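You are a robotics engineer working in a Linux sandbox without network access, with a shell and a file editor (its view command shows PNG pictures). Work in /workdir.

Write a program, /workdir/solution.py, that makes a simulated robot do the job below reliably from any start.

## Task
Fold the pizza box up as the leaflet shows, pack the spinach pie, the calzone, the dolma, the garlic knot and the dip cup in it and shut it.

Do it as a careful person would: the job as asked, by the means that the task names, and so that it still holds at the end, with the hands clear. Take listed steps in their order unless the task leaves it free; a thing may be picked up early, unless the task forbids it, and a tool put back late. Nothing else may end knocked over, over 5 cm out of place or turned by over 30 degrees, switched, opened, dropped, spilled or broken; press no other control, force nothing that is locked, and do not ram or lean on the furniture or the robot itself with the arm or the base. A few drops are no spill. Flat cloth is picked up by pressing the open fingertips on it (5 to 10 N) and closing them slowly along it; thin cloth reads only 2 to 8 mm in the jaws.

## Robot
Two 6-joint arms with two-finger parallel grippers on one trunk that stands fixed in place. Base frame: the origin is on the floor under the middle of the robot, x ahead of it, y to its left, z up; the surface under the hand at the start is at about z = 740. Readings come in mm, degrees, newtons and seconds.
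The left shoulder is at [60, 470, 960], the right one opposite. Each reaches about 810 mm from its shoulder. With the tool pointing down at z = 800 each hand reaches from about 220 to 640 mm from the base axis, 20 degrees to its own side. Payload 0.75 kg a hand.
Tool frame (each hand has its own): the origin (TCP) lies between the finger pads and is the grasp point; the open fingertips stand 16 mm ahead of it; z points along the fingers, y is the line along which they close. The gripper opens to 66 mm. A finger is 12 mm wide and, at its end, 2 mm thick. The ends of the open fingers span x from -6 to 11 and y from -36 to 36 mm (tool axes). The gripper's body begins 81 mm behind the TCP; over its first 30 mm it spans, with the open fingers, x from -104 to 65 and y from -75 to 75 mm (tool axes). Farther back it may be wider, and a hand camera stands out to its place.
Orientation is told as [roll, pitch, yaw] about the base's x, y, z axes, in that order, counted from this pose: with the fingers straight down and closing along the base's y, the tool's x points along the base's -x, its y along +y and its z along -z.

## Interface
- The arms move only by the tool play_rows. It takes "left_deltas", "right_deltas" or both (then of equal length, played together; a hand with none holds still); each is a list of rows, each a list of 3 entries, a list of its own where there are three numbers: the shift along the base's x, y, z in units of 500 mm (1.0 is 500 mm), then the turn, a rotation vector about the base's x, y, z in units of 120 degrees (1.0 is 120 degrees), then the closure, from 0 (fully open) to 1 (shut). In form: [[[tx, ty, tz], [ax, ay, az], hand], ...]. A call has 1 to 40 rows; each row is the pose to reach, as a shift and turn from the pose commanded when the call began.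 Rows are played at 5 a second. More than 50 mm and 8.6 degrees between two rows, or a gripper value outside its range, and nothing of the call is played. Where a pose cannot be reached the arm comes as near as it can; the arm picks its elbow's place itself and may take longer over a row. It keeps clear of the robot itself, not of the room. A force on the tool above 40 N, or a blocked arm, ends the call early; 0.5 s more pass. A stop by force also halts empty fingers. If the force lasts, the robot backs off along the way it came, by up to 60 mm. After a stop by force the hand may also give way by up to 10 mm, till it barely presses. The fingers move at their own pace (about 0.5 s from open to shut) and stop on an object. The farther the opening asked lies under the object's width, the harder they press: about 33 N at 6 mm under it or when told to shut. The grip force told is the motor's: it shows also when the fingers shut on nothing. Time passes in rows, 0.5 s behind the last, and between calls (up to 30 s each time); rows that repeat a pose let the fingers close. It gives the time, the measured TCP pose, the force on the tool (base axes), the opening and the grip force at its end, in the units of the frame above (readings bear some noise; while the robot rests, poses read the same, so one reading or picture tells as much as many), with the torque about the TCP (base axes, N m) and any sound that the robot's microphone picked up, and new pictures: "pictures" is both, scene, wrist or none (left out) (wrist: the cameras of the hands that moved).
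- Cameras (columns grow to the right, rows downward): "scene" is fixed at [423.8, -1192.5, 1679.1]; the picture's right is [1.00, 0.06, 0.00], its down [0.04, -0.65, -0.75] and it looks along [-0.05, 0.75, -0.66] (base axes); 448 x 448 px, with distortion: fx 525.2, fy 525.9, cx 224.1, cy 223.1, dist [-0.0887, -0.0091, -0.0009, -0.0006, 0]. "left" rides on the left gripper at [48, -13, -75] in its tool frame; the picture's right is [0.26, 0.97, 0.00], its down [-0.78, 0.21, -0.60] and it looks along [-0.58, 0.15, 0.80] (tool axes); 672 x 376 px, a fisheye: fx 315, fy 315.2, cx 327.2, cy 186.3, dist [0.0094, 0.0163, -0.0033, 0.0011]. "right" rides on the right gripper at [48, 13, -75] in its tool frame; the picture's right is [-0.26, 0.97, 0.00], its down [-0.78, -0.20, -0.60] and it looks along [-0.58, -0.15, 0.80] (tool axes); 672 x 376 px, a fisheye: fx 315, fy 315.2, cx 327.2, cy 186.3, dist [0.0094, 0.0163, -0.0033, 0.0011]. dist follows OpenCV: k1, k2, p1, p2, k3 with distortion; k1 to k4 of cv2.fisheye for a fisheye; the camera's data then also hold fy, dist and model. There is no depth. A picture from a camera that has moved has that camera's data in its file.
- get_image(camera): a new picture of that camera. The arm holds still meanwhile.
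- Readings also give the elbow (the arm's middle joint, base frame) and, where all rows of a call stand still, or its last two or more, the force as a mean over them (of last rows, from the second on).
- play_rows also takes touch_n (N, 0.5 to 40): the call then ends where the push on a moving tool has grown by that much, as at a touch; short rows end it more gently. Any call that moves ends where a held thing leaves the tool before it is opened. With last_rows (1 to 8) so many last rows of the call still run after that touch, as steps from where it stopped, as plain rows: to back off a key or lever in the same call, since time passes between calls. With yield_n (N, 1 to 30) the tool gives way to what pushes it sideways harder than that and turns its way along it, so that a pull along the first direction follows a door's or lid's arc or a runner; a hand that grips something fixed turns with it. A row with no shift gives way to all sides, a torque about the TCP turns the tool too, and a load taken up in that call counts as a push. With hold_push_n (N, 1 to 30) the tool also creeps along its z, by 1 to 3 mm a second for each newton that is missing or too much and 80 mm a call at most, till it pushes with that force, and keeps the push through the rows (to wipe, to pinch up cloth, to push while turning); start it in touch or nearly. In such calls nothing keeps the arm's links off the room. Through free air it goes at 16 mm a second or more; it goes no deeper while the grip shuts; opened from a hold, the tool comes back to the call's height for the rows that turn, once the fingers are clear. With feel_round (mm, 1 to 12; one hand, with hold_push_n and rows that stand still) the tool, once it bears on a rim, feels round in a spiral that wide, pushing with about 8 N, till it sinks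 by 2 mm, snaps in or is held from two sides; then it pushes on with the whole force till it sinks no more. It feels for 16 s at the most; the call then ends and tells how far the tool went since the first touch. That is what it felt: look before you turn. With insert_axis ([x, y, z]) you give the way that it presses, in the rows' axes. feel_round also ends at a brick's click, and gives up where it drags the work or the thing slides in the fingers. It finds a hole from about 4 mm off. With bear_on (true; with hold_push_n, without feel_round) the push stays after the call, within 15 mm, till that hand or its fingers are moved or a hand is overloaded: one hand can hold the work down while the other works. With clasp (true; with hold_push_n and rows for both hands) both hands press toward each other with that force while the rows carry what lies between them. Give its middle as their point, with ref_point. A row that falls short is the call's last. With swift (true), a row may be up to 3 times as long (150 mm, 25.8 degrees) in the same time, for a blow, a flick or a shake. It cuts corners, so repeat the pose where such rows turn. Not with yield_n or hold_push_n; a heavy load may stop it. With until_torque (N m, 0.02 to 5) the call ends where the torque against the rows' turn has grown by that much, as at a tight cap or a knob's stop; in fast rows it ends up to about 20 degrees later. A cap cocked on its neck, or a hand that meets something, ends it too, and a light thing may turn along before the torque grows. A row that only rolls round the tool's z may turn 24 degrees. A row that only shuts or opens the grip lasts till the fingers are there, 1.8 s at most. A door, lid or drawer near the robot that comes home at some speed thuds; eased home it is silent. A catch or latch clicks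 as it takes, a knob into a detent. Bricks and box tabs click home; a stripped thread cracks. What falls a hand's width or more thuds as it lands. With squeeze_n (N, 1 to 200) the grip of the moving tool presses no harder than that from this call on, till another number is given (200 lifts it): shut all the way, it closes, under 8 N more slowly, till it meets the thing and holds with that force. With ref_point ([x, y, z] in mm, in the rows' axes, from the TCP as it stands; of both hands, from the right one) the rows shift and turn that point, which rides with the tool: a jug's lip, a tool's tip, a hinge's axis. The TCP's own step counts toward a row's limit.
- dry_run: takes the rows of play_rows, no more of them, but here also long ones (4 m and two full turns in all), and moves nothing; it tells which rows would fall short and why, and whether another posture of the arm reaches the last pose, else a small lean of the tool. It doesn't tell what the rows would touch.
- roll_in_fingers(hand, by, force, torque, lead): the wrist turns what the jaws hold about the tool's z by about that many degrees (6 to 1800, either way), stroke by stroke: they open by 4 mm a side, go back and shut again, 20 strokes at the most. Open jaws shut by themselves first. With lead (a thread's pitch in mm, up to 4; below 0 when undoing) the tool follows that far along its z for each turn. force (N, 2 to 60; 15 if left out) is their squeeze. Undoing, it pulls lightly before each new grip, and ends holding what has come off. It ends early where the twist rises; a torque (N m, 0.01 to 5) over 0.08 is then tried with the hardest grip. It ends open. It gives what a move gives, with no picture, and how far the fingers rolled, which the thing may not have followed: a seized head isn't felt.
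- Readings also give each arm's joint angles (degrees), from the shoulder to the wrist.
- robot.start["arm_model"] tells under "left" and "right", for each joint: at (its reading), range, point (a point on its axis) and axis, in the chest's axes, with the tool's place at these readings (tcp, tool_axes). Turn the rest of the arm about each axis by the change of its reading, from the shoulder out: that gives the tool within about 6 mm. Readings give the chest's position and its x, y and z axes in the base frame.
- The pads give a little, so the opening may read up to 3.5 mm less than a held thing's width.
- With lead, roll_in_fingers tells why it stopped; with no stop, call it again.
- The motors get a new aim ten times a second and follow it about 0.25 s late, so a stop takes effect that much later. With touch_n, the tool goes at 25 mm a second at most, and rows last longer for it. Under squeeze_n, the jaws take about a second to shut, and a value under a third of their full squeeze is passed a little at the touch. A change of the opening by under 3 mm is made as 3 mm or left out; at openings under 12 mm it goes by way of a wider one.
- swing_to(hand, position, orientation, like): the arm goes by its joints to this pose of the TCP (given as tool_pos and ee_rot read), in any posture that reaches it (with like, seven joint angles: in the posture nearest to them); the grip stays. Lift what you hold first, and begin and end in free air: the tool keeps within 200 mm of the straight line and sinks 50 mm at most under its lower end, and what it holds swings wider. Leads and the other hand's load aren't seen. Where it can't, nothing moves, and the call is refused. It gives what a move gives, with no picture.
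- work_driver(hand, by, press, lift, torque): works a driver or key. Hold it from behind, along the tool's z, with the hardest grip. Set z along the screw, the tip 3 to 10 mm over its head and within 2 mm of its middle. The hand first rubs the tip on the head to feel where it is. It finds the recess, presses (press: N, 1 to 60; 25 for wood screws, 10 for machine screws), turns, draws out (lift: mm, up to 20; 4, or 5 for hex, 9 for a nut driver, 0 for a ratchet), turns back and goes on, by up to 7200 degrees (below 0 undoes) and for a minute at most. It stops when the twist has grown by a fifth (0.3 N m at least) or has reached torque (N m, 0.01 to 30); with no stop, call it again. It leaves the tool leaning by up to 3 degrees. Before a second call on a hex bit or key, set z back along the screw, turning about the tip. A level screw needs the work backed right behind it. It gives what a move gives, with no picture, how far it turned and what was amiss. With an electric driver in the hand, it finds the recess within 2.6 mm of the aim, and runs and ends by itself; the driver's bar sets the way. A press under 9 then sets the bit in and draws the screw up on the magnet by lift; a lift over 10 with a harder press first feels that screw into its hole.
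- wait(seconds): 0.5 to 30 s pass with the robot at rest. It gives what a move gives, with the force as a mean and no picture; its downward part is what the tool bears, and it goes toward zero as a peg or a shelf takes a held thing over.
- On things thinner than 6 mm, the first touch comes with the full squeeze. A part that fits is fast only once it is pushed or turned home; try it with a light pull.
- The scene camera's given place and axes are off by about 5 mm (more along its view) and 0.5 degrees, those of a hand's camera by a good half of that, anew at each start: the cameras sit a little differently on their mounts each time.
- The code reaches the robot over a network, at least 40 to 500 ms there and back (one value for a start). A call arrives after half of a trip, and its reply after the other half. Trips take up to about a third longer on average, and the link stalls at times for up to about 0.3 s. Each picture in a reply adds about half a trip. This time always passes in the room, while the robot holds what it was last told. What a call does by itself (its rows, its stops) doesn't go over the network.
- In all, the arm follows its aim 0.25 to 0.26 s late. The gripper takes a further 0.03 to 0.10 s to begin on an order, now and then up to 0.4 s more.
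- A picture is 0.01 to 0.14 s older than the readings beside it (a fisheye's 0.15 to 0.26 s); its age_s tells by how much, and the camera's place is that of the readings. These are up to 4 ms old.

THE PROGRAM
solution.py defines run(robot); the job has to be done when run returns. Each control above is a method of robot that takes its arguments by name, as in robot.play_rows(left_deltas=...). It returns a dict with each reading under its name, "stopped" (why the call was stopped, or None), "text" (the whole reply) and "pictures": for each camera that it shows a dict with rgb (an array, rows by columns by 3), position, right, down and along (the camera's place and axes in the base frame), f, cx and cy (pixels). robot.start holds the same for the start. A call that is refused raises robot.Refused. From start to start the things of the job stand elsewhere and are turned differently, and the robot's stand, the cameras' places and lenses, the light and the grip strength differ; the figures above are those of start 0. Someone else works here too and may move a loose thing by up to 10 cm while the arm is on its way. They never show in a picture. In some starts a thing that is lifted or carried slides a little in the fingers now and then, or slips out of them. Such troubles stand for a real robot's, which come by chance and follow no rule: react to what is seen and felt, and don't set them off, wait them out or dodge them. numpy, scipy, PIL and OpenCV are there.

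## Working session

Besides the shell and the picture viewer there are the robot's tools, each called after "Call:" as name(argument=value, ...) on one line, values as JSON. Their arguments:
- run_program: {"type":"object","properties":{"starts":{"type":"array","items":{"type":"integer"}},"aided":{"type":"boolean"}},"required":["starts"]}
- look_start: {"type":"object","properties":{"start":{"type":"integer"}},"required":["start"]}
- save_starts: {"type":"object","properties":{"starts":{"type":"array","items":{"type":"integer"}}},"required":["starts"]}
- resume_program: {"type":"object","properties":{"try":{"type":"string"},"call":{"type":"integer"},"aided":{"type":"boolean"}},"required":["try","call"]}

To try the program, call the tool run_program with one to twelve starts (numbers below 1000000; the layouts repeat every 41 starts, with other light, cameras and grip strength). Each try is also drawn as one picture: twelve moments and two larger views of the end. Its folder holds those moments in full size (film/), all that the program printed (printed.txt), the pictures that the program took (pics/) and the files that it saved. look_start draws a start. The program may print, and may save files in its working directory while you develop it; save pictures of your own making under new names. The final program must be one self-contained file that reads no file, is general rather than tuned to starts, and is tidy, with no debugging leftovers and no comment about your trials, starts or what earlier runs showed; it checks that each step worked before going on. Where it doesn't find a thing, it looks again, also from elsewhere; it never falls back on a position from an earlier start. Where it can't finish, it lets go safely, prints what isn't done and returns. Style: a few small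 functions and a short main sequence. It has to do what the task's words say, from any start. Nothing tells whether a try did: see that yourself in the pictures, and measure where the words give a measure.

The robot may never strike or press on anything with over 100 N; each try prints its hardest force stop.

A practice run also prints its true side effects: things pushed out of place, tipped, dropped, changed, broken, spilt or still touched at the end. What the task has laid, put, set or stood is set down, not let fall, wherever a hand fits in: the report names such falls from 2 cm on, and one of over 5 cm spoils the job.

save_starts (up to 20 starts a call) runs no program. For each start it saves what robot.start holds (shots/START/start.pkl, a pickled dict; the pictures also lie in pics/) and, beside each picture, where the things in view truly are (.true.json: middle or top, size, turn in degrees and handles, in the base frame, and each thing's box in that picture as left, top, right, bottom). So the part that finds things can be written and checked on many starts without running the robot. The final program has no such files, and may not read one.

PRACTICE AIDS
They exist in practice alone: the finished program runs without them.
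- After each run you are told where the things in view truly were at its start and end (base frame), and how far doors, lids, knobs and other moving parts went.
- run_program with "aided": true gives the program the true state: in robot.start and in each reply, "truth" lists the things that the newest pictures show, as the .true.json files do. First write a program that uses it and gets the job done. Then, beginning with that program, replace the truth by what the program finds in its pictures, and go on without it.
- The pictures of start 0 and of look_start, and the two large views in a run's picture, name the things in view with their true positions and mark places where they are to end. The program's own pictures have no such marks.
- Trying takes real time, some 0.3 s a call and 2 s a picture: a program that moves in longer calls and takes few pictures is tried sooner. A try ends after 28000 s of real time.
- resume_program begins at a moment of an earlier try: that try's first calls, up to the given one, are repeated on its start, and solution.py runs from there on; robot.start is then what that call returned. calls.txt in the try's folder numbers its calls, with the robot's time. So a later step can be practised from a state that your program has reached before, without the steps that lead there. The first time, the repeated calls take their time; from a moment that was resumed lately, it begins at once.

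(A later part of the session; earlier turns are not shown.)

```bash
cd /workdir; wc -l src/*.py; cat src/a_head.py src/b_arm.py src/c_view.py src/d_box.py
```

```text
   50 src/a_head.py
  108 src/b_arm.py
   69 src/c_view.py
   85 src/d_box.py
  159 src/e_fit.py
  106 src/e_food.py
  151 src/f_move.py
  134 src/g_job.py
   40 src/h_room.py
  172 src/i_food.py
  254 src/j_fold.py
   94 src/k_shut.py
   73 src/l_main.py
   12 src/z_run.py
 1507 total
"""Fold a pizza box from its flat blank, pack five things in it and shut it.

Units are mm, degrees and newtons. All is planned in the table frame: the base frame raised to the table top
and, where the blank's front points to the right, mirrored, so that the front always lies toward +y. The
"front" arm stands on that side, the "rear" arm on the lid's. The box frame has its origin in the middle of the
box's floor, x toward the side that is far from the robot and y toward the front wall.
"""
import re
from collections import namedtuple
from copy import deepcopy
from itertools import product

import cv2
import numpy as np
from scipy.optimize import linear_sum_assignment
from scipy.spatial.transform import Rotation

X, Y, Z = np.eye(3)
NONE = np.zeros(3)
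TABLE = 740 * Z
DOWN = np.diag([-1., 1, -1])    # the tool's axes with the fingers down, closing along y
TIP = np.array([2.5, 0, 16])    # the middle between the fingertips, in the tool frame
OPEN = 66


class Trouble(Exception):
    """A step cannot go on as planned."""


def unit(v):
    return v / (np.linalg.norm(v, axis=-1, keepdims=True) + 1e-12)


def cos_sin(angle):
    return np.cos(np.radians(angle)), np.sin(np.radians(angle))


def turn(rotvec):
    return cv2.Rodrigues(np.radians(rotvec, dtype=float))[0]


def rotvec(R):
    return Rotation.from_matrix(R).as_rotvec(degrees=True)


def hand(yaw, lean_x=0, lean_y=0):
    """The tool pointing down, turned by yaw, its upper end then leaned toward +x and +y."""
    return turn([-lean_y, lean_x, 0]) @ turn(yaw * Z) @ DOWN


# ---------------------------------------------------------------- arms

UPPER_ARM, FOREARM, WRIST_TO_TCP = np.array([59.5, 0, 300]), 300, 199.7
GIVE = np.array([.8, .2, .28, .7, .35, 1.])    # how far each joint gives, degrees per N m


class Arm:
    """One arm: its kinematics, where its readings are off, and how it trails its commands."""

    # Errors of the readings: joint zeros, shift of the base, joint flex under weight, camera's shift and turn.
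    SPREAD = np.array([3] * 6 + [7] * 3 + [.001, .3, .5, .5, .5, .001] + [4] * 3 + [.3] * 3)

    def __init__(self, side, mirror, reply):
        self.side, self.name = side, 'left' if side * mirror > 0 else 'right'
        self.flip = np.diag([1., mirror, 1])
        self.shoulder = np.array([60., 470 * side, 220])
        self.error = np.zeros(len(self.SPREAD))
        self.read(reply)
        self.opening = min(self.width, OPEN)
        self.halt()

    def read(self, reply):
        R = Rotation.from_euler('xyz', reply[self.name + '_ee_rot'], degrees=True).as_matrix() @ DOWN
        self.told = self.flip @ (reply[self.name + '_tool_pos'] - TABLE), self.flip @ R @ self.flip
        self.q = self.joints(*self.told)[0]
        self.width, self.posture = reply[self.name + '_width'], reply[self.name + '_joint angles']

    def halt(self):
        """Go on from where the arm has got to. Its command is then only guessed, till it is anchored."""
        self.goal, self.force, self.q_goal, self.heading = self.tip(), NONE, self.q, np.zeros(6)
        self.sent, self.adrift = self.chain(self.q - self.sag(self.q))[:2], True

    def joints(self, tcp, R):
        """The joint angles for a pose, and how far inside its limits the arm stays (negative: outside)."""
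        w = tcp - WRIST_TO_TCP * R[:, 2] - self.shoulder
        upper, crook = np.linalg.norm(UPPER_ARM), np.arctan2(UPPER_ARM[0], UPPER_ARM[2])
        bend = np.arccos(np.clip((w @ w - upper ** 2 - FOREARM ** 2) / (2 * upper * FOREARM), -1, 1))
        lift = np.arctan2(np.hypot(*w[:2]), w[2]) - np.arctan2(FOREARM * np.sin(bend), upper + FOREARM * np.cos(bend))
        q = np.degrees([np.arctan2(w[1], w[0]), lift - crook, bend + crook])
        W = (turn(q[0] * Z) @ turn((q[1] + q[2]) * Y)).T @ R
        q = np.r_[q, np.degrees([np.arctan2(W[1, 2], W[0, 2]), np.arccos(W[2, 2]), np.arctan2(W[2, 1], -W[2, 0])])]
        return q, min(upper + FOREARM - 6 - np.linalg.norm(w), 69.5 - q[1], 125 - q[4], q[4] - 8, 172 - abs(q[5]))

    def chain(self, q):
        """The tool's pose at these joint angles, each joint's axis, and a point on that axis."""
        p, R, axes, points = self.shoulder, np.eye(3), [], []
        for angle, axis, link in zip(q, (Z, Y, Y, Z, Y, Z), (NONE, UPPER_ARM, FOREARM * Z, NONE, NONE, NONE)):
            axes.append(R @ axis)
            points.append(p)
            R = R @ turn(angle * axis)
            p = p + R @ link
        return p + WRIST_TO_TCP * R[:, 2], R, np.array(axes), np.array(points)

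    def weight(self, q):
        """The torque (N m) that the links' weight puts on each joint."""
        _, R, axes, points = self.chain(q)
        middles = np.array([(points[1] + points[2]) / 2, (points[2] + points[3]) / 2, points[3] + 100 * R[:, 2]])
        borne = np.triu(np.tile([7.85, 6.87, 8.83], (3, 1)))[[0, 0, 1, 2, 2, 2]]
        lever = (borne @ middles - borne.sum(1, keepdims=True) * points) / 1000
        return lever[:, 0] * axes[:, 1] - lever[:, 1] * axes[:, 0]

    def sag(self, q):
        return self.weight(q) * [0, .11, .23, .1, .22, 0] + [0, .2, -.2, 0, -.08, 0]

    def true_pose(self, q, error):
        p, R = self.chain(q + error[:6] + error[9:15] * self.weight(q))[:2]
        return p + error[6:9], R

    def tip(self):
        p, R = self.true_pose(self.q, self.error)
        return p + R @ TIP, R

    def solve(self, tip, R):
        """The joint readings with which the fingertips are truly at a pose, and the room left to the limits."""
        q = self.joints(tip - R @ TIP - self.error[6:9], R)[0] - self.error[:6]
        q = q - self.error[9:15] * self.weight(q)
        room = self.joints(tip - R @ TIP - self.error[6:9], R)[1]
        return q, min(room, 69.5 - q[1], 125 - q[4], 172 - abs(q[5]))

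    def aim(self, tip, R, force):
        """The command that, against sag and friction, brings the fingertips to a pose and pushes there."""
        q, room = self.solve(tip, R)
        if room < 0:
            raise Trouble(f'the {self.name} arm does not reach {tip.round()}')
        self.heading, self.q_goal = np.clip(self.heading + (q - self.q_goal) / .08, -1, 1), q
        friction = self.weight(q) * [0, .07, .11, 0, 0, 0] + [.1, .25, .03, .15, .17, .15]
        axes, points = self.chain(q)[2:]
        push = np.cross(axes, tip - points) @ force / 1000
        return self.chain(q + GIVE * push - self.sag(q) + friction * self.heading)[:2]

    def camera(self, view, error):
        p, R = self.true_pose(view.q, error)
        return p + R @ (view.mount[0] + error[15:18]), R @ turn(error[18:]) @ view.mount[1]


class Tripod:
    """What carries the scene camera."""

    SPREAD = np.array([7] * 3 + [.6] * 3)
    name, q, told = 'scene', None, (NONE, np.eye(3))

    def __init__(self, mirror):
        self.flip, self.error = np.diag([1., mirror, 1]), np.zeros(6)

    def camera(self, view, error):
        return view.mount[0] + error[:3], turn(error[3:]) @ view.mount[1]


# ---------------------------------------------------------------- pictures

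def sample(image, uv):
    """The image's values at pixel positions of any shape; 0 outside it."""
    grid = np.float32(uv).reshape(len(uv), -1, 2)
    values = cv2.remap(np.float32(image), grid, None, cv2.INTER_LINEAR)
    return values.reshape(uv.shape[:-1] + image.shape[2:])


class View:
    """A picture, its camera, and its colours as they differ from the table's."""

    def __init__(self, picture, carrier):
        self.picture, self.carrier, self.q = picture, carrier, carrier.q
        p, R = carrier.told
        axes = carrier.flip @ np.array([picture['right'], picture['down'], picture['along']]).T
        self.mount = R.T @ (carrier.flip @ (picture['position'] - TABLE) - p), R.T @ axes
        self.slip = np.zeros(6)    # what the carrier's errors leave unexplained in this one picture
        self.place()
        self.classify()

    def classify(self):
        rgb = cv2.GaussianBlur(np.float32(self.picture['rgb']), (0, 0), .7) + 4
        greenish = (rgb[..., 1] > 1.1 * rgb[..., 0]) & (rgb[..., 1] > .95 * rgb[..., 2]) & (rgb[..., 1] > 60)
        rgb /= np.median(rgb[greenish], axis=0) if greenish.any() else 128
        red, green, blue = np.moveaxis(rgb, 2, 0)
        warm, blue, light = np.log(red / green), np.log(blue / green), np.log(green)
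        self.redness = red - green
        self.table = (abs(warm) < .12) & (abs(blue) < .11) & (light > -1)
        self.card = (warm > .22) & (blue < -.02) & (light > -.9)
        yellow = -blue - warm / 3
        self.food = {'dough': (yellow > .07 - .2 * np.minimum(light, 0)) & (warm > .22) & (light > -.5),
                     'blue': (blue > .3) & (warm < .1),
                     'leaf': (yellow > .11) & (warm < .26) & (light < -.22) & (light > -1.3)}

    def place(self):
        p, axes = self.carrier.camera(self, self.carrier.error)
        self.eye, self.axes = p + self.slip[:3], turn(self.slip[3:]) @ axes

    def pixels(self, seen):
        """The pixels of points given in the camera's axes."""
        c, k = self.picture, self.picture['dist']
        x, y, z = np.moveaxis(seen, -1, 0)
        if c['model'] == 'fisheye':
            r = np.hypot(x, y) + 1e-9
            angle = np.arctan2(r, z)
            scale = angle * np.polyval([*k[3::-1], 1], angle ** 2) / r
            x, y = x * scale, y * scale
        else:
            x, y = x / z, y / z
            r2 = np.minimum(x * x + y * y, 1)
            scale = np.polyval([k[4], k[1], k[0], 1], r2) + 2 * (k[2] * y + k[3] * x)
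            x, y = x * scale + k[3] * r2, y * scale + k[2] * r2
        return np.stack([c['f'] * x + c['cx'], c['fy'] * y + c['cy']], -1)

    def project(self, points):
        return self.pixels((points - self.eye) @ self.axes)

    def cover(self, polygons):
        """The pixels that these polygons cover."""
        mask = np.zeros(self.table.shape, np.uint8)
        for polygon in polygons:
            cv2.fillPoly(mask, [np.int32(self.project(polygon) * 8)], 1, shift=3)
        return mask

    def votes(self):
        return np.float32(self.card) - self.table


# ---------------------------------------------------------------- the box

Panel = namedtuple('Panel', 'parent hinge out rim along')


def panel(parent, out, corners):
    """A panel of the flat blank. Its first corner lies on its crease; `out` points away from that."""
    corners = np.array([(x, y, 1.5) for x, y in corners])
    rim, along = [], []
    for a, b in zip(corners, np.roll(corners, -1, 0)):
        count = int(np.linalg.norm(b - a) / 6) + 1
        rim += list(np.linspace(a, b, count, endpoint=False))
        along += [NONE] + [unit(b - a)] * (count - 1)
    return Panel(parent, corners[0], out, np.array(rim), np.array(along))


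def blank():
    def across(*half):
        return half + tuple((-x, y) for x, y in half[::-1])

    panels = {
        'floor': panel(None, X, across((91.5, -96.7), (91.5, 96.6))),
        'front wall': panel('floor', Y, across((91.5, 96.6), (91.5, 145.5))),
        'wall top': panel('front wall', Y, across((87.6, 145.5), (87.6, 152.3))),
        'inner wall': panel('wall top', Y, across((87.6, 152.3), (87.6, 198), (67, 198), (64, 201), (34, 201), (31, 198))),
        'back wall': panel('floor', -Y, across((91.5, -96.7), (91.5, -145.7))),
        'lid': panel('back wall', -Y, across((87, -145.7), (87, -328.5))),
        'flap': panel('lid', -Y, across((84.3, -328.5), (74.3, -368.5)))}
    for s, name in ((1, 'far'), (-1, 'near')):
        for part, parent, out, corners in (
                ('side', 'floor', s * X, ((91.5, -93.3), (140.7, -93.3), (140.7, 93.3), (91.5, 93.3))),
                ('front ear', name + ' side', Y, ((94, 93.3), (138.7, 93.3), (138.7, 136.5), (127.5, 151.6), (94, 151.6))),
                ('back ear', name + ' side', -Y, ((94, -93.3), (138.7, -93.3), (138.7, -133.5), (127.5, -148.6), (94, -148.6))),
                ('wing', 'lid', s * X, ((87, -147), (99.5, -156), (111.5, -168.3), (120.8, -183), (126.6, -198),
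                                        (126.6, -304), (87, -323.5)))):
            panels[f'{name} {part}'] = panel(parent, out, [(s * x, y) for x, y in corners])
    return panels


PANELS = blank()
CREASES = list(PANELS)[1:]


class Box:
    """Where the box lies and how far each crease is folded."""

    def __init__(self, x=0., y=0., yaw=0.):
        self.pose = np.array([x, y, yaw], float)
        self.angle = dict.fromkeys(CREASES, 0.)

    def frame(self):
        return np.array([*self.pose[:2], 0]), turn(self.pose[2] * Z)

    def placed(self, frame=None):
        """For each panel, the shift and turn that take it from the flat blank to where it is now."""
        moves = {'floor': frame or self.frame()}
        for name in CREASES:
            part = PANELS[name]
            shift, R = moves[part.parent]
            fold = turn(self.angle[name] * np.cross(part.out, Z))
            moves[name] = shift + R @ (part.hinge - fold @ part.hinge), R @ fold
        return moves

    def faces(self, frame=None):
        return [shift + (PANELS[name].rim + half * Z) @ R.T
                for name, (shift, R) in self.placed(frame).items() for half in (-1.5, 1.5)]

    def height(self):
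        return max(49, *(face[:, 2].max() for face in self.faces()))

    def rims(self):
        """Points on the panels' rims: place, direction, panel's normal, and motion per degree of each crease."""
        moves, rows = self.placed(), []
        for name, (shift, R) in moves.items():
            points = shift + PANELS[name].rim @ R.T
            motion, carrier = np.zeros((len(points), len(CREASES), 3)), name
            while carrier != 'floor':
                part, (origin, Q) = PANELS[carrier], moves[carrier]
                axis = np.radians(Q @ np.cross(part.out, Z))
                motion[:, CREASES.index(carrier)] = np.cross(axis, points - origin - Q @ part.hinge)
                carrier = part.parent
            rows.append((points, PANELS[name].along @ R.T, np.tile(R[:, 2], (len(points), 1)), motion))
        return [np.concatenate(column) for column in zip(*rows)]
```

```bash
cd /workdir; cat src/f_move.py src/g_job.py src/h_room.py
```

```text
# ---------------------------------------------------------------- motion

# A waypoint: the fingertips' place, the tool's axes, the opening (None: as it is) and the force to push with.
Way = namedtuple('Way', 'tip R opening force', defaults=(None, NONE))


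def by_finger(point, R, side, opening, force=NONE):
    """The waypoint that puts the inner tip of one finger, the one toward `side`, on a point."""
    corner = [np.clip(-100 * R[2, 0], -6, 6), np.sign(R[:, 1] @ side) * opening / 2, 0]
    return Way(point - R @ corner, R, opening, force)


def between(start, end, count):
    """`count` even steps from one pose to another."""
    twist = rotvec(end[1] @ start[1].T)
    return [(start[0] + (end[0] - start[0]) * k, turn(twist * k) @ start[1]) for k in np.arange(1, count + 1) / count]


def steps_needed(start, end, mm, degrees):
    return int(max(np.linalg.norm(end[0] - start[0]) / mm, np.linalg.norm(rotvec(end[1] @ start[1].T)) / degrees) + .9999)


class Hands:
    """Moves the arms by waypoints given in one frame."""

    def __init__(self, robot, arms, frame=(NONE, np.eye(3))):
        self.robot, self.arms, (self.origin, self.axes) = robot, arms, frame

    def outward(self, tip, R):
        return self.origin + self.axes @ tip, self.axes @ R

    def inward(self, tip, R):
        return self.axes.T @ (tip - self.origin), self.axes.T @ R

    def goal(self, arm):
        return Way(*self.inward(*arm.goal), None, self.axes.T @ arm.force)

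    def miss(self, arm):
        """How far the fingertips are from where they were sent."""
        return self.axes.T @ (arm.tip()[0] - arm.goal[0])

    def note(self, reply):
        for arm in self.arms:
            arm.read(reply)
        return reply

    def wait(self, seconds):
        self.note(self.robot.wait(seconds=seconds))

    def anchor(self, arm):
        """Rows count from the last command: make that known by giving it as an absolute pose, in free air."""
        p, R = arm.flip @ arm.sent[0] + TABLE, Rotation.from_matrix(arm.flip @ arm.sent[1] @ arm.flip @ DOWN)
        self.note(self.robot.swing_to(hand=arm.name, position=p.tolist(), like=list(arm.posture),
                                      orientation=R.as_euler('xyz', degrees=True).tolist()))
        arm.adrift = False

    def play(self, rows, carrying=False, **options):
        """Play rows of (TCP, axes, opening) for each arm, in as many calls as it takes."""
        heard = ''
        while True:
            fine = {arm: [] for arm in rows}
            for row in zip(*rows.values()):
                last = [done[-1] if done else arm.sent for arm, done in fine.items()]
                count = max(1, *(steps_needed(a, b, 48, 8.4) for a, b in zip(last, row)))
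                for done, a, b in zip(fine.values(), last, row):
                    done += [(*pose, b[2]) for pose in between(a, b, count)]
            total = len(next(iter(fine.values())))
            played, call = min(total, 40), dict(options, **({'pictures': 'none'} if total > 40 else {}))
            for arm, done in fine.items():
                call[arm.name + '_deltas'] = [
                    [(arm.flip @ (p - arm.sent[0]) / 500).tolist(),
                     (rotvec(arm.flip @ R @ arm.sent[1].T @ arm.flip) / 120).tolist(), float(1 - opening / OPEN)]
                    for p, R, opening in done[:played]]
                arm.sent = done[played - 1][:2]
            reply = self.note(self.robot.play_rows(**call))
            heard += reply.get('heard') or ''
            for arm in rows:
                arm.adrift |= f'{arm.name} hand out of reach' in reply['text']
            if 'left the tool' in (reply['stopped'] or '') and not carrying:
                played = min(int(re.search(r'row (\d+)', reply['stopped'])[1]), total - 1)
                for arm in rows:
                    arm.sent, arm.adrift = arm.told, True
            elif reply['stopped']:
                for arm in rows:
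                    arm.halt()
                raise Trouble(reply['stopped'])
            if played == total:
                return dict(reply, heard=heard)
            rows = {arm: done[played:] for arm, done in fine.items()}

    def move_both(self, plans, step=25, twist=6, hold=0, **options):
        """Take each arm through its waypoints, in rows of at most `step` mm and `twist` degrees."""
        rows = {arm: [] for arm in plans}
        for ways in zip(*plans.values()):
            ends = [(*self.outward(way.tip, way.R), self.axes @ way.force) for way in ways]
            count = max(max(steps_needed(arm.goal, end, step, twist), int(np.linalg.norm(end[2] - arm.force) / 3 + .999), 1)
                        for arm, end in zip(plans, ends))
            for arm, way, end in zip(plans, ways, ends):
                if way.opening is not None:
                    arm.opening = np.clip(way.opening, 0, OPEN)
                forces = np.linspace(arm.force, end[2], count + 1)[1:]
                rows[arm] += [(*arm.aim(*pose, f), arm.opening) for pose, f in zip(between(arm.goal, end, count), forces)]
                arm.goal, arm.force = end[:2], end[2]
        return self.play({arm: done + done[-1:] * hold for arm, done in rows.items()}, **options)

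    def move(self, arm, *ways, **options):
        return self.move_both({arm: ways}, **options)

    def move_against(self, arm, holder, *ways, **options):
        """Move one arm while the other, which holds the box down, takes up a share of its push."""
        grip = self.goal(holder)
        holds = [grip._replace(force=grip.force * Z - .55 * way.force * (X + Y)) for way in ways]
        return self.move_both({arm: ways, holder: holds}, **options)

    def leaned(self, arm, tip, R):
        """R, leaned toward the arm's shoulder as far as the reach asks."""
        p, Q = self.outward(tip, R)
        axis = unit(np.cross(Z, arm.shoulder - p))
        for angle in range(50):
            if arm.solve(p, turn(angle * axis) @ Q)[1] > 2:
                return self.axes.T @ turn(angle * axis) @ Q
        return R

    def travel(self, arm, way, height=85, **options):
        """Ease off, rise to `height`, swing over by the joints and come down at a waypoint."""
        here, ways = self.goal(arm), []
        if arm.force.any():
            ways += [Way(here.tip + rise * Z, here.R) for rise in (0, 2, 6, 12)]
        start, end = (np.r_[tip[:2], max(tip[2], height)] for tip in (here.tip, way.tip))
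        poses = [(start, self.leaned(arm, start, here.R)), (end, self.leaned(arm, end, way.R))]
        if here.tip[2] < height - 12:
            ways.append(Way(*poses[0]))
        if arm.adrift:
            self.move(arm, *ways, Way(*poses[0]))
            self.anchor(arm)
            ways = []
        first, last = (arm.joints(p - R @ TIP, R)[0] for p, R in (self.outward(*pose) for pose in poses))
        count = int(max(abs(last - first).max() / 6, np.linalg.norm(end - start) / 35)) + 1
        for k in np.arange(1, count + 1) / count:
            p, R = arm.chain(first + (last - first) * k)[:2]
            tip, R = self.inward(p + R @ TIP, R)
            tip[2] = start[2] + (end[2] - start[2]) * k
            ways.append(Way(tip, self.leaned(arm, tip, R), way.opening))
        return self.move(arm, *ways, way, step=35, twist=7.5, **options)

    def press(self, arm, x, y, R, force, opening=0):
        """Set the fingertips on the card and bear on it."""
        self.travel(arm, Way([x, y, 20], R, opening))
        self.move(arm, Way([x, y, 9], R), Way([x, y, 4], R, None, -force * Z), step=5, hold=2)


# ---------------------------------------------------------------- looking

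# Poses from which the front hand looks, as (x, y, z, yaw, lean toward x, lean toward y); the rear one mirrors them.
ASIDE = (330, 420, 240, 0, 25, 0)
SURVEY = ((340, 170, 240, 0, 25, 0), (420, 200, 220, -150, -15, 0), (400, 330, 220, -90, 0, -15),
          (380, 300, 220, 70, 0, 15), ASIDE)
SURVEY_AGAIN = ((300, 300, 240, 30, 15, 0), (440, 420, 220, -120, -10, -10), (430, 460, 220, 20, 10, 10), ASIDE)
# These are counted from the middle of the blank.
MIDDLE = -80 * Y
LOOKOUT = (0, 250, 170, -90, 0, -10)
CLOSE = ((-60, 200, 90, 0, -10, 25), (20, 140, 110, 30, -30, 10), (0, 110, 100, 90, 0, 25), (0, 50, 120, -90, 0, 35),
         (40, 170, 110, -160, 10, 10), (90, 200, 100, -90, 10, 15), (-80, 210, 100, -60, -20, 10), LOOKOUT)
ASKEW = ((-70, 170, 170, -50, 0, 10), (60, 200, 170, -130, 0, 0), LOOKOUT)
WIDE, NARROW = (45, 35, 25, 16, 10, 6, 4, 3, 3), (20, 14, 9, 6, 4, 3, 3)    # how far edges are sought, round by round


class Job:
    """The robot, and what it knows of the box, the foods and the table."""

    def __init__(self, robot, reply, mirror):
        self.robot = robot
        self.arms = self.front, self.rear = Arm(1, mirror, reply), Arm(-1, mirror, reply)
        self.scene, self.mirror = Tripod(mirror), mirror
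        self.gauge = Gauge([*self.arms, self.scene])
        self.box, self.foods, self.ground = Box(), {}, None
        self.bent = {}    # how far each crease has been bent at the most
        self.felt = set()    # creases that the fingers know to be folded
        self.measured = False

    @property
    def table(self):
        return Hands(self.robot, self.arms)

    @property
    def hands(self):
        return Hands(self.robot, self.arms, self.box.frame())

    def stand(self, hands, arm, pose, about=NONE, **options):
        x, y, z, yaw, lean_x, lean_y = pose
        tip = about + [x, arm.side * y, z]
        R = hands.leaned(arm, tip, hand(arm.side * yaw, lean_x, arm.side * lean_y))
        return hands.travel(arm, Way(tip, R, OPEN), height=self.box.height() + 36, **options)

    def pictures(self, poses, about_box=False):
        """Views of both hands from these poses, and the scene camera's."""
        hands, about = (self.hands, MIDDLE) if about_box else (self.table, NONE)
        order = sorted(self.arms, key=lambda arm: arm.force[2] < -1)
        if len(poses) > 1:
            for arm in order:
                self.stand(hands, arm, poses[-1], about)
        views = [View(self.stand(hands, arm, pose, about, hold=2, pictures='wrist')['pictures'][arm.name], arm)
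                 for arm in order for pose in poses]
        return views + [View(self.robot.get_image(camera='scene')['pictures']['scene'], self.scene)]

    def move_box(self, box):
        """Take over a new state of the box; the foods in it have gone along."""
        (before, Q), (origin, R) = self.box.frame(), box.frame()
        for name in [name for name, pose in self.foods.items() if in_box(self.box, name, pose, 15)]:
            x, y, yaw = self.foods[name]
            self.foods[name] = np.r_[(origin + R @ Q.T @ ([x, y, 0] - before))[:2], yaw + box.pose[2] - self.box.pose[2]]
        self.box = box

    def fit_box(self, views, changed=(), yaws=(), learn=False):
        """Fit the box to the views, after a search over these yaws if any; tells whether it fits well."""
        box = deepcopy(self.box)
        if len(yaws):
            box.pose = search(box, views, yaws)
        for name in [name for name in changed if name not in self.felt]:
            scan_crease(box, name, views)
        doubt = {name: 8 if name in changed else 2 if abs(angle) > 3 else .2 for name, angle in box.angle.items()}
        if 'inner wall' in self.felt:
            doubt.update({'wall top': .2, 'inner wall': .2})
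        support, knowledge = self.gauge.fit(box, views, doubt, WIDE if len(yaws) else NARROW)
        self.quality = support.sum(), misfit(box, views)
        if support.sum() < 35 * len(views) or misfit(box, views) > .02:
            return False
        self.move_box(box)
        if learn:
            self.gauge.learn(*knowledge)
        return True

    def locate(self, changed=(), poses=(LOOKOUT,), learn=False):
        """Find where the box lies now and how the named creases stand."""
        for poses, about_box in ((poses, True), (ASKEW, True), (SURVEY, False)):
            views = self.pictures(poses, about_box)
            around = self.box.pose[2] + np.arange(-40, 41, 4)
            if (self.fit_box(views, changed, learn=learn) or self.fit_box(views, changed, around, learn)
                    or self.fit_box(views, [name for name in CREASES if name not in self.felt], around)):
                break
        else:
            raise Trouble('the box is not to be seen')
        if gone := [name for name, pose in self.foods.items() if is_gone(name, pose, views)]:
            self.seek_foods(gone)

    def seek_foods(self, names, views=()):
        """Find the named foods, in these views or else in new ones."""
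        missing, views = set(names), list(views)
        for poses in ([()] if views else []) + [SURVEY, SURVEY_AGAIN]:
            views = (self.pictures(poses) if poses else []) + views
            found = find_foods(list(KINDS), views, self.box)
            self.foods.update(found)
            missing -= set(found)
            if not missing:
                return
        raise Trouble('not to be seen: ' + ', '.join(missing))

    def chart_ground(self, views):
        """Note where the table top is free to be seen, or lies under the blank or a food."""
        ground = np.uint8(sum(sample(view.table, view.project(MAP)) for view in views) > .9)
        for outline in self.box.faces() + [footprint(*food) for food in self.foods.items()]:
            cv2.fillPoly(ground, [np.int32((outline - MAP[0, 0])[:, 1::-1] / MAP_STEP + .5)], 1)
        ground = cv2.morphologyEx(ground, cv2.MORPH_OPEN, np.ones((3, 3)))
        self.ground = cv2.morphologyEx(ground, cv2.MORPH_CLOSE, np.ones((11, 11))) > 0


def survey(robot, reply, mirror=1):
    """Look over the table: find the blank and the foods, and take the measure of arms and cameras."""
    job, views = Job(robot, reply, mirror), []
    for poses in (SURVEY, SURVEY_AGAIN):
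        views += job.pictures(poses)
        if poses is SURVEY:
            for arm in job.arms:
                job.gauge.sight_fingers([view for view in views if view.carrier is arm])
        if job.fit_box(views, yaws=range(-180, 180, 5), learn=True):
            break
    else:
        raise Trouble('the blank is not to be seen')
    if abs(job.box.pose[2]) > 90 and mirror > 0:
        return survey(robot, robot.wait(seconds=.5), -1)
    job.seek_foods(KINDS, views)
    job.chart_ground(views)
    return job


# ---------------------------------------------------------------- room for the hand

PLATFORM_X, PLATFORM_Z = 184, 114    # the robot's own stand reaches this far over the table
BANDS = (6, 27, 53, PLATFORM_Z, 170)    # heights from which on the room is charted


def hand_points(way):
    """Points on the fingers and on the underside of the gripper's body."""
    fingers = [(2.5 + x * (6 + back / 10), s * (way.opening / 2 + y * min(2 + .47 * back, 22)), 16 - back)
               for back in range(0, 97, 6) for x in (-1, 0, 1) for y in (0, .33, .67, 1) for s in (1, -1)]
    body = [grid(np.linspace(*xs, 9), np.linspace(-y, y, 9), z).reshape(-1, 3)
            for xs, y, z in (((-28, 28), 75, -81.), ((-104, 70), 30, -81.), ((40, 70), 30, -65.))]
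    return way.tip + (np.vstack([fingers, *body]) - TIP) @ way.R.T


class Room:
    """How far points are, sideways, from the box's walls, the foods, the stand and what stands behind the box."""

    STEP = 2

    def __init__(self, job, without=None):
        behind = cv2.resize(np.uint8(~job.ground & (MAP[..., 0] > 500)), None, fx=2, fy=2, interpolation=cv2.INTER_NEAREST)
        foods = [footprint(name, pose) + 25 * Z for name, pose in job.foods.items() if name != without]
        self.maps = []
        for level in BANDS:
            taken = np.roll(behind, int(.3 * level / self.STEP), axis=0)
            taken[:PLATFORM_X // self.STEP] = level < PLATFORM_Z
            for outline in job.box.faces() + foods:
                if outline[:, 2].max() > level:
                    cv2.fillPoly(taken, [self.cells(outline)[:, ::-1].copy()], 1)
            self.maps.append(self.STEP * cv2.distanceTransform(1 - taken, cv2.DIST_L2, 5) - 1)
        self.maps = np.array(self.maps)

    def cells(self, points):
        return np.int32(np.clip((points - MAP[0, 0])[:, :2] / self.STEP + .5, 0, np.array(MAP.shape[:2]) * 2 - 1))

    def around(self, points):
        return self.maps[(np.searchsorted(BANDS[1:], points[:, 2]), *self.cells(points).T)].min()
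```

```bash
cd /workdir; cat src/e_food.py src/i_food.py
```

```text
# ---------------------------------------------------------------- the foods

def ring(a, b, z, y=0):
    return [(a * c, y + b * s, z) for c, s in zip(*cos_sin(np.arange(0, 360, 20)))]


def both_halves(z, *half):
    return [(s * x, y, z) for x, y in half for s in (1, -1)]


# shape: points whose hull shows in that colour, with the jaws closing along y; level: the height at which it
# is gripped, `depth` behind the fingertips; turns: the yaws at which it looks and grips differently.
Kind = namedtuple('Kind', 'colour shape width level depth turns')
PIE = (32, -20), (29, -23), (3, 22)
KINDS = {
    'spinach pie': Kind('dough', both_halves(0, *PIE) + both_halves(17, *PIE) + both_halves(22, (24, -18), (2, 15)),
                        46, 11, 7, range(0, 360, 5)),
    'calzone': Kind('dough', both_halves(3, (39, -21), (37, -5), (28, 10), (15, 18), (0, 20)) + ring(33, 17, 13, -3)
                    + ring(18, 9, 22, -3), 41, 11, 7, range(0, 360, 5)),
    'dolma': Kind('leaf', both_halves(10, (27, -12), (29, 0), (27, 12)) + both_halves(1, (26, -6), (26, 6))
                  + both_halves(20, (26, -6), (26, 6)), 24, 11, 7, range(0, 180, 5)),
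    'garlic knot': Kind('dough', ring(17, 17, 1) + ring(21, 21, 9) + ring(14, 14, 21), 41, 11, 7, [0]),
    'dip cup': Kind('blue', ring(27, 27, 24), 54, 22, 14, [0])}
LIKE = .73    # the least score with which a food counts as seen


def evidence(view, colour, box):
    """Per pixel: 1 where a food of that colour shows, -1 where table, card or another food does, else 0."""
    own = view.food[colour]
    if colour == 'dough':
        own = own | view.card & (cv2.dilate(view.cover(box.faces()), np.ones((7, 7))) == 0)
    return np.where(own, 1., -np.float32(view.table | view.card | np.any(list(view.food.values()), axis=0)))


def clearness(view, spot):
    """How much a view tells about a spot: the nearer and the steeper, the more."""
    ray = view.eye - spot
    return (200 * ray[..., 2] / (ray ** 2).sum(-1)) ** 2


def examine(name, views, box, spot, radius, step=1.):
    """The pose (x, y, yaw) near a spot at which a food best explains the pictures, and how well (1: fully)."""
    kind, size = KINDS[name], int(56 / step)
    span = step * np.arange(-size - int(radius / step), size + int(radius / step) + 1)
    patch = grid(spot[0] + span, spot[1] + span, kind.level)
    middle = patch[len(span) // 2, len(span) // 2]
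    seen = [(sample(evidence(view, kind.colour, box), view.project(patch)), view) for view in views]
    seen = [(image, view.eye - middle, clearness(view, middle) * abs(image).mean()) for image, view in seen]
    seen = sorted(seen, key=lambda s: -s[2])[:3]
    floor, best = .05 * sum(s[2] for s in seen) + 1e-9, (-1, None)
    for yaw in kind.turns:
        shape, sums = np.array(kind.shape) @ turn(yaw * Z).T, 0
        for image, ray, weight in seen:
            flat = shape - (shape[:, 2:] - kind.level) * ray / ray[2]
            inside = np.zeros((2 * size + 1,) * 2, np.uint8)
            cv2.fillConvexPoly(inside, cv2.convexHull(np.int32(8 * (flat[:, 1::-1] / step + size))), 1, shift=3)
            around = (cv2.distanceTransform(1 - inside, cv2.DIST_L2, 3) < 8 / step) - inside
            sums = sums + weight * np.array([cv2.matchTemplate(part, np.float32(mask / mask.sum()), cv2.TM_CCORR)
                                             for mask in (inside, around) for part in (image, abs(image))])
        score = (sums[0] / (sums[1] + floor) - sums[2] / (sums[3] + floor)) / 2
        if score.max() > best[0]:
            i, j = np.mean(np.nonzero(score > score.max() - .01), axis=1)
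            best = score.max(), np.array([*(patch[size, size, :2] + step * np.array([i, j])), yaw])
    return best[1], best[0]


def find_foods(names, views, box):
    """The poses of those of the named foods that the pictures show anywhere on the table."""
    found = {}
    for colour in {KINDS[name].colour for name in names}:
        wanted = [name for name in names if KINDS[name].colour == colour]
        plane = MAP + KINDS[wanted[0]].level * Z
        seen = [sample(evidence(view, colour, box), view.project(plane)) * clearness(view, plane) for view in views]
        share = sum(seen) / (np.abs(seen).sum(0) + .01)
        peaks = (cv2.blur(share, (5, 5)) - cv2.blur(share, (25, 25))) * (MAP[..., 0] > 170) * (cv2.blur(share, (3, 3)) > .2)
        spots = []
        while peaks.max() > .4 and len(spots) < len(wanted) + 4:
            spots.append(MAP[np.unravel_index(peaks.argmax(), peaks.shape)])
            peaks[np.linalg.norm(MAP - spots[-1], axis=-1) < 46] = 0
        fits = [[examine(name, views, box, spot, 24, 2.) for spot in spots] for name in wanted]
        scores = np.array([[score for _, score in row] for row in fits]).reshape(len(wanted), len(spots))
        for i, j in zip(*linear_sum_assignment(scores, maximize=True)):
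            if scores[i, j] > LIKE:
                found[wanted[i]] = fits[i][j][0]
    return found


def footprint(name, pose):
    """A food's outline seen from above."""
    plan = cv2.convexHull(np.float32(KINDS[name].shape)[:, :2].copy())[:, 0]
    return np.c_[plan, np.zeros(len(plan))] @ turn(pose[2] * Z).T + [*pose[:2], 0]


def is_gone(name, pose, views):
    """Whether some picture shows the bare table where a food should be."""
    outline = footprint(name, pose)
    core = .3 * outline.mean(0) + .7 * outline + KINDS[name].level * Z
    return any(view.table[view.cover([core]) > 0].sum() > max(20, .85 * view.cover([core]).sum()) for view in views)


def in_box(box, name, pose, slack=0):
    """Whether a food lies on the part of the floor that is to hold the foods, or within `slack` mm of it."""
    origin, axes = box.frame()
    return (abs((footprint(name, pose) - origin) @ axes + 2 * Y)[:, :2] <= 77 + slack).all()


# ---------------------------------------------------------------- moving the foods

SQUEEZE = 4    # soft food keeps a dent from about 7 N on
CARRY = 60    # how high a food is lifted: just over the walls
# Where each food goes in the box (x, y, yaw), in the order of packing. The row with the calzone lies to the robot's left.
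SLOTS = {'dolma': (50, -38, 90), 'dip cup': (-47, -32, 0), 'garlic knot': (9, -38, 0),
         'spinach pie': (42, 37, 0), 'calzone': (-35, 38, 0)}
Target = namedtuple('Target', 'cost pose z')
Transfer = namedtuple('Transfer', 'cost arm pick put target')


def packed(job, name):
    return in_box(job.box, name, job.foods[name], 4)


def box_targets(job, name):
    """Places in the box, the nearer to the food's own slot the better."""
    x, y, yaw = SLOTS[name]
    slot, (origin, axes) = np.array([x, y * job.mirror - 1, 0]), job.box.frame()
    spots = [*(slot + grid(range(-6, 7, 3), range(-6, 7, 3)).reshape(-1, 3)), *grid(range(-64, 65, 8), range(-64, 65, 8)).reshape(-1, 3)]
    targets = [Target(np.linalg.norm(spot - slot) + 20 * (twist % 180 > 0), np.r_[(origin + axes @ spot)[:2], job.box.pose[2] + yaw + twist], 4)
               for spot in spots for twist in (0, 90, 180, 270)]
    return [target for target in targets if in_box(job.box, name, target.pose)]


def table_targets(job, name, busy):
    """Places on the table outside the busy area, the nearer to the food and to easy reach the better."""
    spare = cv2.distanceTransform(np.uint8(job.ground & ~busy), cv2.DIST_L2, 5) * MAP_STEP
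    size = np.linalg.norm(footprint(name, NONE), axis=1).max()
    spots = MAP[::4, ::4][(spare > size + 12)[::4, ::4]]
    return [Target(np.linalg.norm(spot[:2] - job.foods[name][:2]) / 20 + abs(spot[0] - 400) / 12 + abs(spot[1]) / 20,
                   np.r_[spot[:2], yaw], 1) for spot in spots if 260 < spot[0] < 600 for yaw in (0, 90, 180, 270)]


def plan_transfer(job, name, targets, margin):
    """The best arm, grip and target for a food: upright, within reach, and with `margin` mm round food and fingers."""
    kind, pose, room = KINDS[name], job.foods[name], Room(job, name)
    floor, best = 3 * in_box(job.box, name, pose, 20), Transfer(np.inf, *[None] * 4)
    outline = np.vstack([np.linspace(a, b, 6) for a, b in zip(footprint(name, NONE), np.roll(footprint(name, NONE), 1, 0))] + [NONE])

    def tight(points, wanted):
        clear = room.around(points)
        return np.inf if clear < 1 else 3 * max(wanted - clear, 0)

    def grip(place, z, R, gap):
        return Way(np.array([*place[:2], z + kind.level]) + kind.depth * R[:, 2], R, min(kind.width + gap, OPEN))

    def reaches(arm, way):
        return all(arm.solve(way.tip + rise * Z, way.R)[1] > 2 for rise in (0, CARRY + 4))

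    targets = [t._replace(cost=t.cost + tight(outline @ turn(t.pose[2] * Z).T + [*t.pose[:2], 10], margin)) for t in targets]
    targets = sorted((t for t in targets if t.cost < np.inf), key=lambda t: t.cost)
    round_food = len(kind.turns) == 1
    twists = range(0, 360, 30) if round_food else (0, 180)
    leans = sorted(product((0, 10, -10, 20, -20, 30, -30), (0, 6, -6, 12, -12)), key=lambda l: abs(l[0]) + 4 * abs(l[1]))
    for (lean, tilt), twist, arm in product(leans, twists, job.arms):
        cost, R = abs(lean) / 2 + 2 * abs(tilt), hand(0, lean, tilt)
        pick = grip(pose, floor, turn((pose[2] + twist) * Z) @ R, 18)
        if not targets or cost + targets[0].cost >= best.cost or not reaches(arm, pick):
            continue
        if room.around(hand_points(pick)) < 3:
            pick = pick._replace(opening=kind.width + 9)
            cost += 10
        cost += tight(hand_points(pick), 8) + abs(arm.solve(*pick[:2])[0][5]) / 100
        for target in targets[:400]:
            if cost + target.cost >= best.cost:
                break
            put = grip(target.pose, target.z, turn((target.pose[2] + twist * (not round_food)) * Z) @ R, 8)
            total = cost + target.cost + tight(hand_points(put), margin)
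            if total < best.cost and reaches(arm, put):
                best = Transfer(total, arm, pick, put, target)
    return best if best.arm else None


def look_closely(job, name, arm, way, least=LIKE):
    """Look at a food from just above a grip; tells how far it is from where it was thought to be."""
    above = Way(way.tip - 75 * way.R[:, 2], way.R, OPEN)
    above = above._replace(R=job.table.leaned(arm, above.tip, above.R))
    view = View(job.table.travel(arm, above, hold=2, pictures='wrist')['pictures'][arm.name], arm)
    before = job.foods[name]
    pose, score = examine(name, [view], job.box, before, 20)
    if score < least:
        job.seek_foods([name])
        return np.inf
    job.foods[name] = pose
    return np.linalg.norm(pose[:2] - before[:2])


def carry(job, name, plan):
    """Take a food, set it down at its target and let go; tells whether it stayed in the fingers all the way."""
    hands, arm, pick, put = job.table, plan.arm, plan.pick, plan.put

    def holding():
        return abs(arm.width - KINDS[name].width) < 10

    def let_go(way):
        hands.move(arm, way._replace(opening=max(way.opening, arm.width + 8)), hold=3, squeeze_n=200)
        hands.move(arm, Way(way.tip + CARRY * Z, way.R), step=15)

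    hands.move(arm, pick._replace(tip=pick.tip + 40 * Z), hold=1)
    hands.move(arm, pick, step=8, hold=2)
    hands.move(arm, pick._replace(opening=0), hold=8, squeeze_n=SQUEEZE)
    if not holding():
        let_go(pick)
        return False
    try:
        hands.move(arm, Way(pick.tip + 10 * Z, pick.R), Way(pick.tip + CARRY * Z, pick.R), step=10, carrying=True)
        hands.travel(arm, Way(put.tip + CARRY * Z, put.R), height=CARRY, hold=1, carrying=True)
        if holding():
            hands.move(arm, Way(put.tip + 25 * Z, put.R), step=10, hold=1, carrying=True)
            hands.move(arm, put._replace(opening=0), step=5, hold=2, carrying=True)
    except Trouble:
        if holding():
            hands.travel(arm, pick._replace(opening=0), height=CARRY + 10)
            let_go(pick)
        return False
    if not holding():
        return False
    let_go(put)
    job.foods[name] = plan.target.pose
    return True


def move_food(job, name, targets, margin):
    """Bring a food to the best of the targets, and see where it has ended up. False if none can be reached."""
    for _ in range(4):
        plan = plan_transfer(job, name, targets, margin)
        if plan is None:
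            return False
        job.stand(job.table, next(arm for arm in job.arms if arm is not plan.arm), ASIDE)
        if look_closely(job, name, plan.arm, plan.pick) < 12:
            break
    arm, plan = plan.arm, plan_transfer(job, name, targets, margin)
    if plan and plan.arm is arm:
        job.table.travel(arm, plan.pick._replace(tip=plan.pick.tip + CARRY * Z), height=CARRY + 10)
        if carry(job, name, plan):
            look_closely(job, name, arm, plan.put, .55)
        else:
            job.seek_foods([name])
    return True


def pack(job, name):
    if not move_food(job, name, box_targets(job, name), 5):
        move_food(job, name, table_targets(job, name, busy_area(job)), 20)


def busy_area(job):
    """The part of the table that the box crosses on its way to the work places, and that the hands need there."""
    busy, box = np.zeros(MAP.shape[:2], np.uint8), deepcopy(job.box)
    areas = [np.array([(170, -325, 0), (560, -325, 0), (560, 390, 0), (170, 390, 0)])]
    for box.pose in np.linspace(job.box.pose, [*OUTER, 0], 12):
        areas += box.faces()
    for area in areas:
        cv2.fillPoly(busy, [np.int32((area - MAP[0, 0])[:, 1::-1] / MAP_STEP + .5)], 1)
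    return cv2.dilate(busy, np.ones((5, 5))) > 0


def in_the_way(job):
    busy = busy_area(job)
    return [name for name, pose in job.foods.items() if not packed(job, name)
            and sample(busy, (footprint(name, pose) - MAP[0, 0])[:, 1::-1] / MAP_STEP).any()]


def clear_table(job):
    """Set the foods that lie in the way aside."""
    for _ in range(10):
        names = sorted(in_the_way(job), key=lambda name: -abs(job.foods[name][1]))
        if not any(move_food(job, name, table_targets(job, name, busy_area(job)), 20) for name in names):
            return
```

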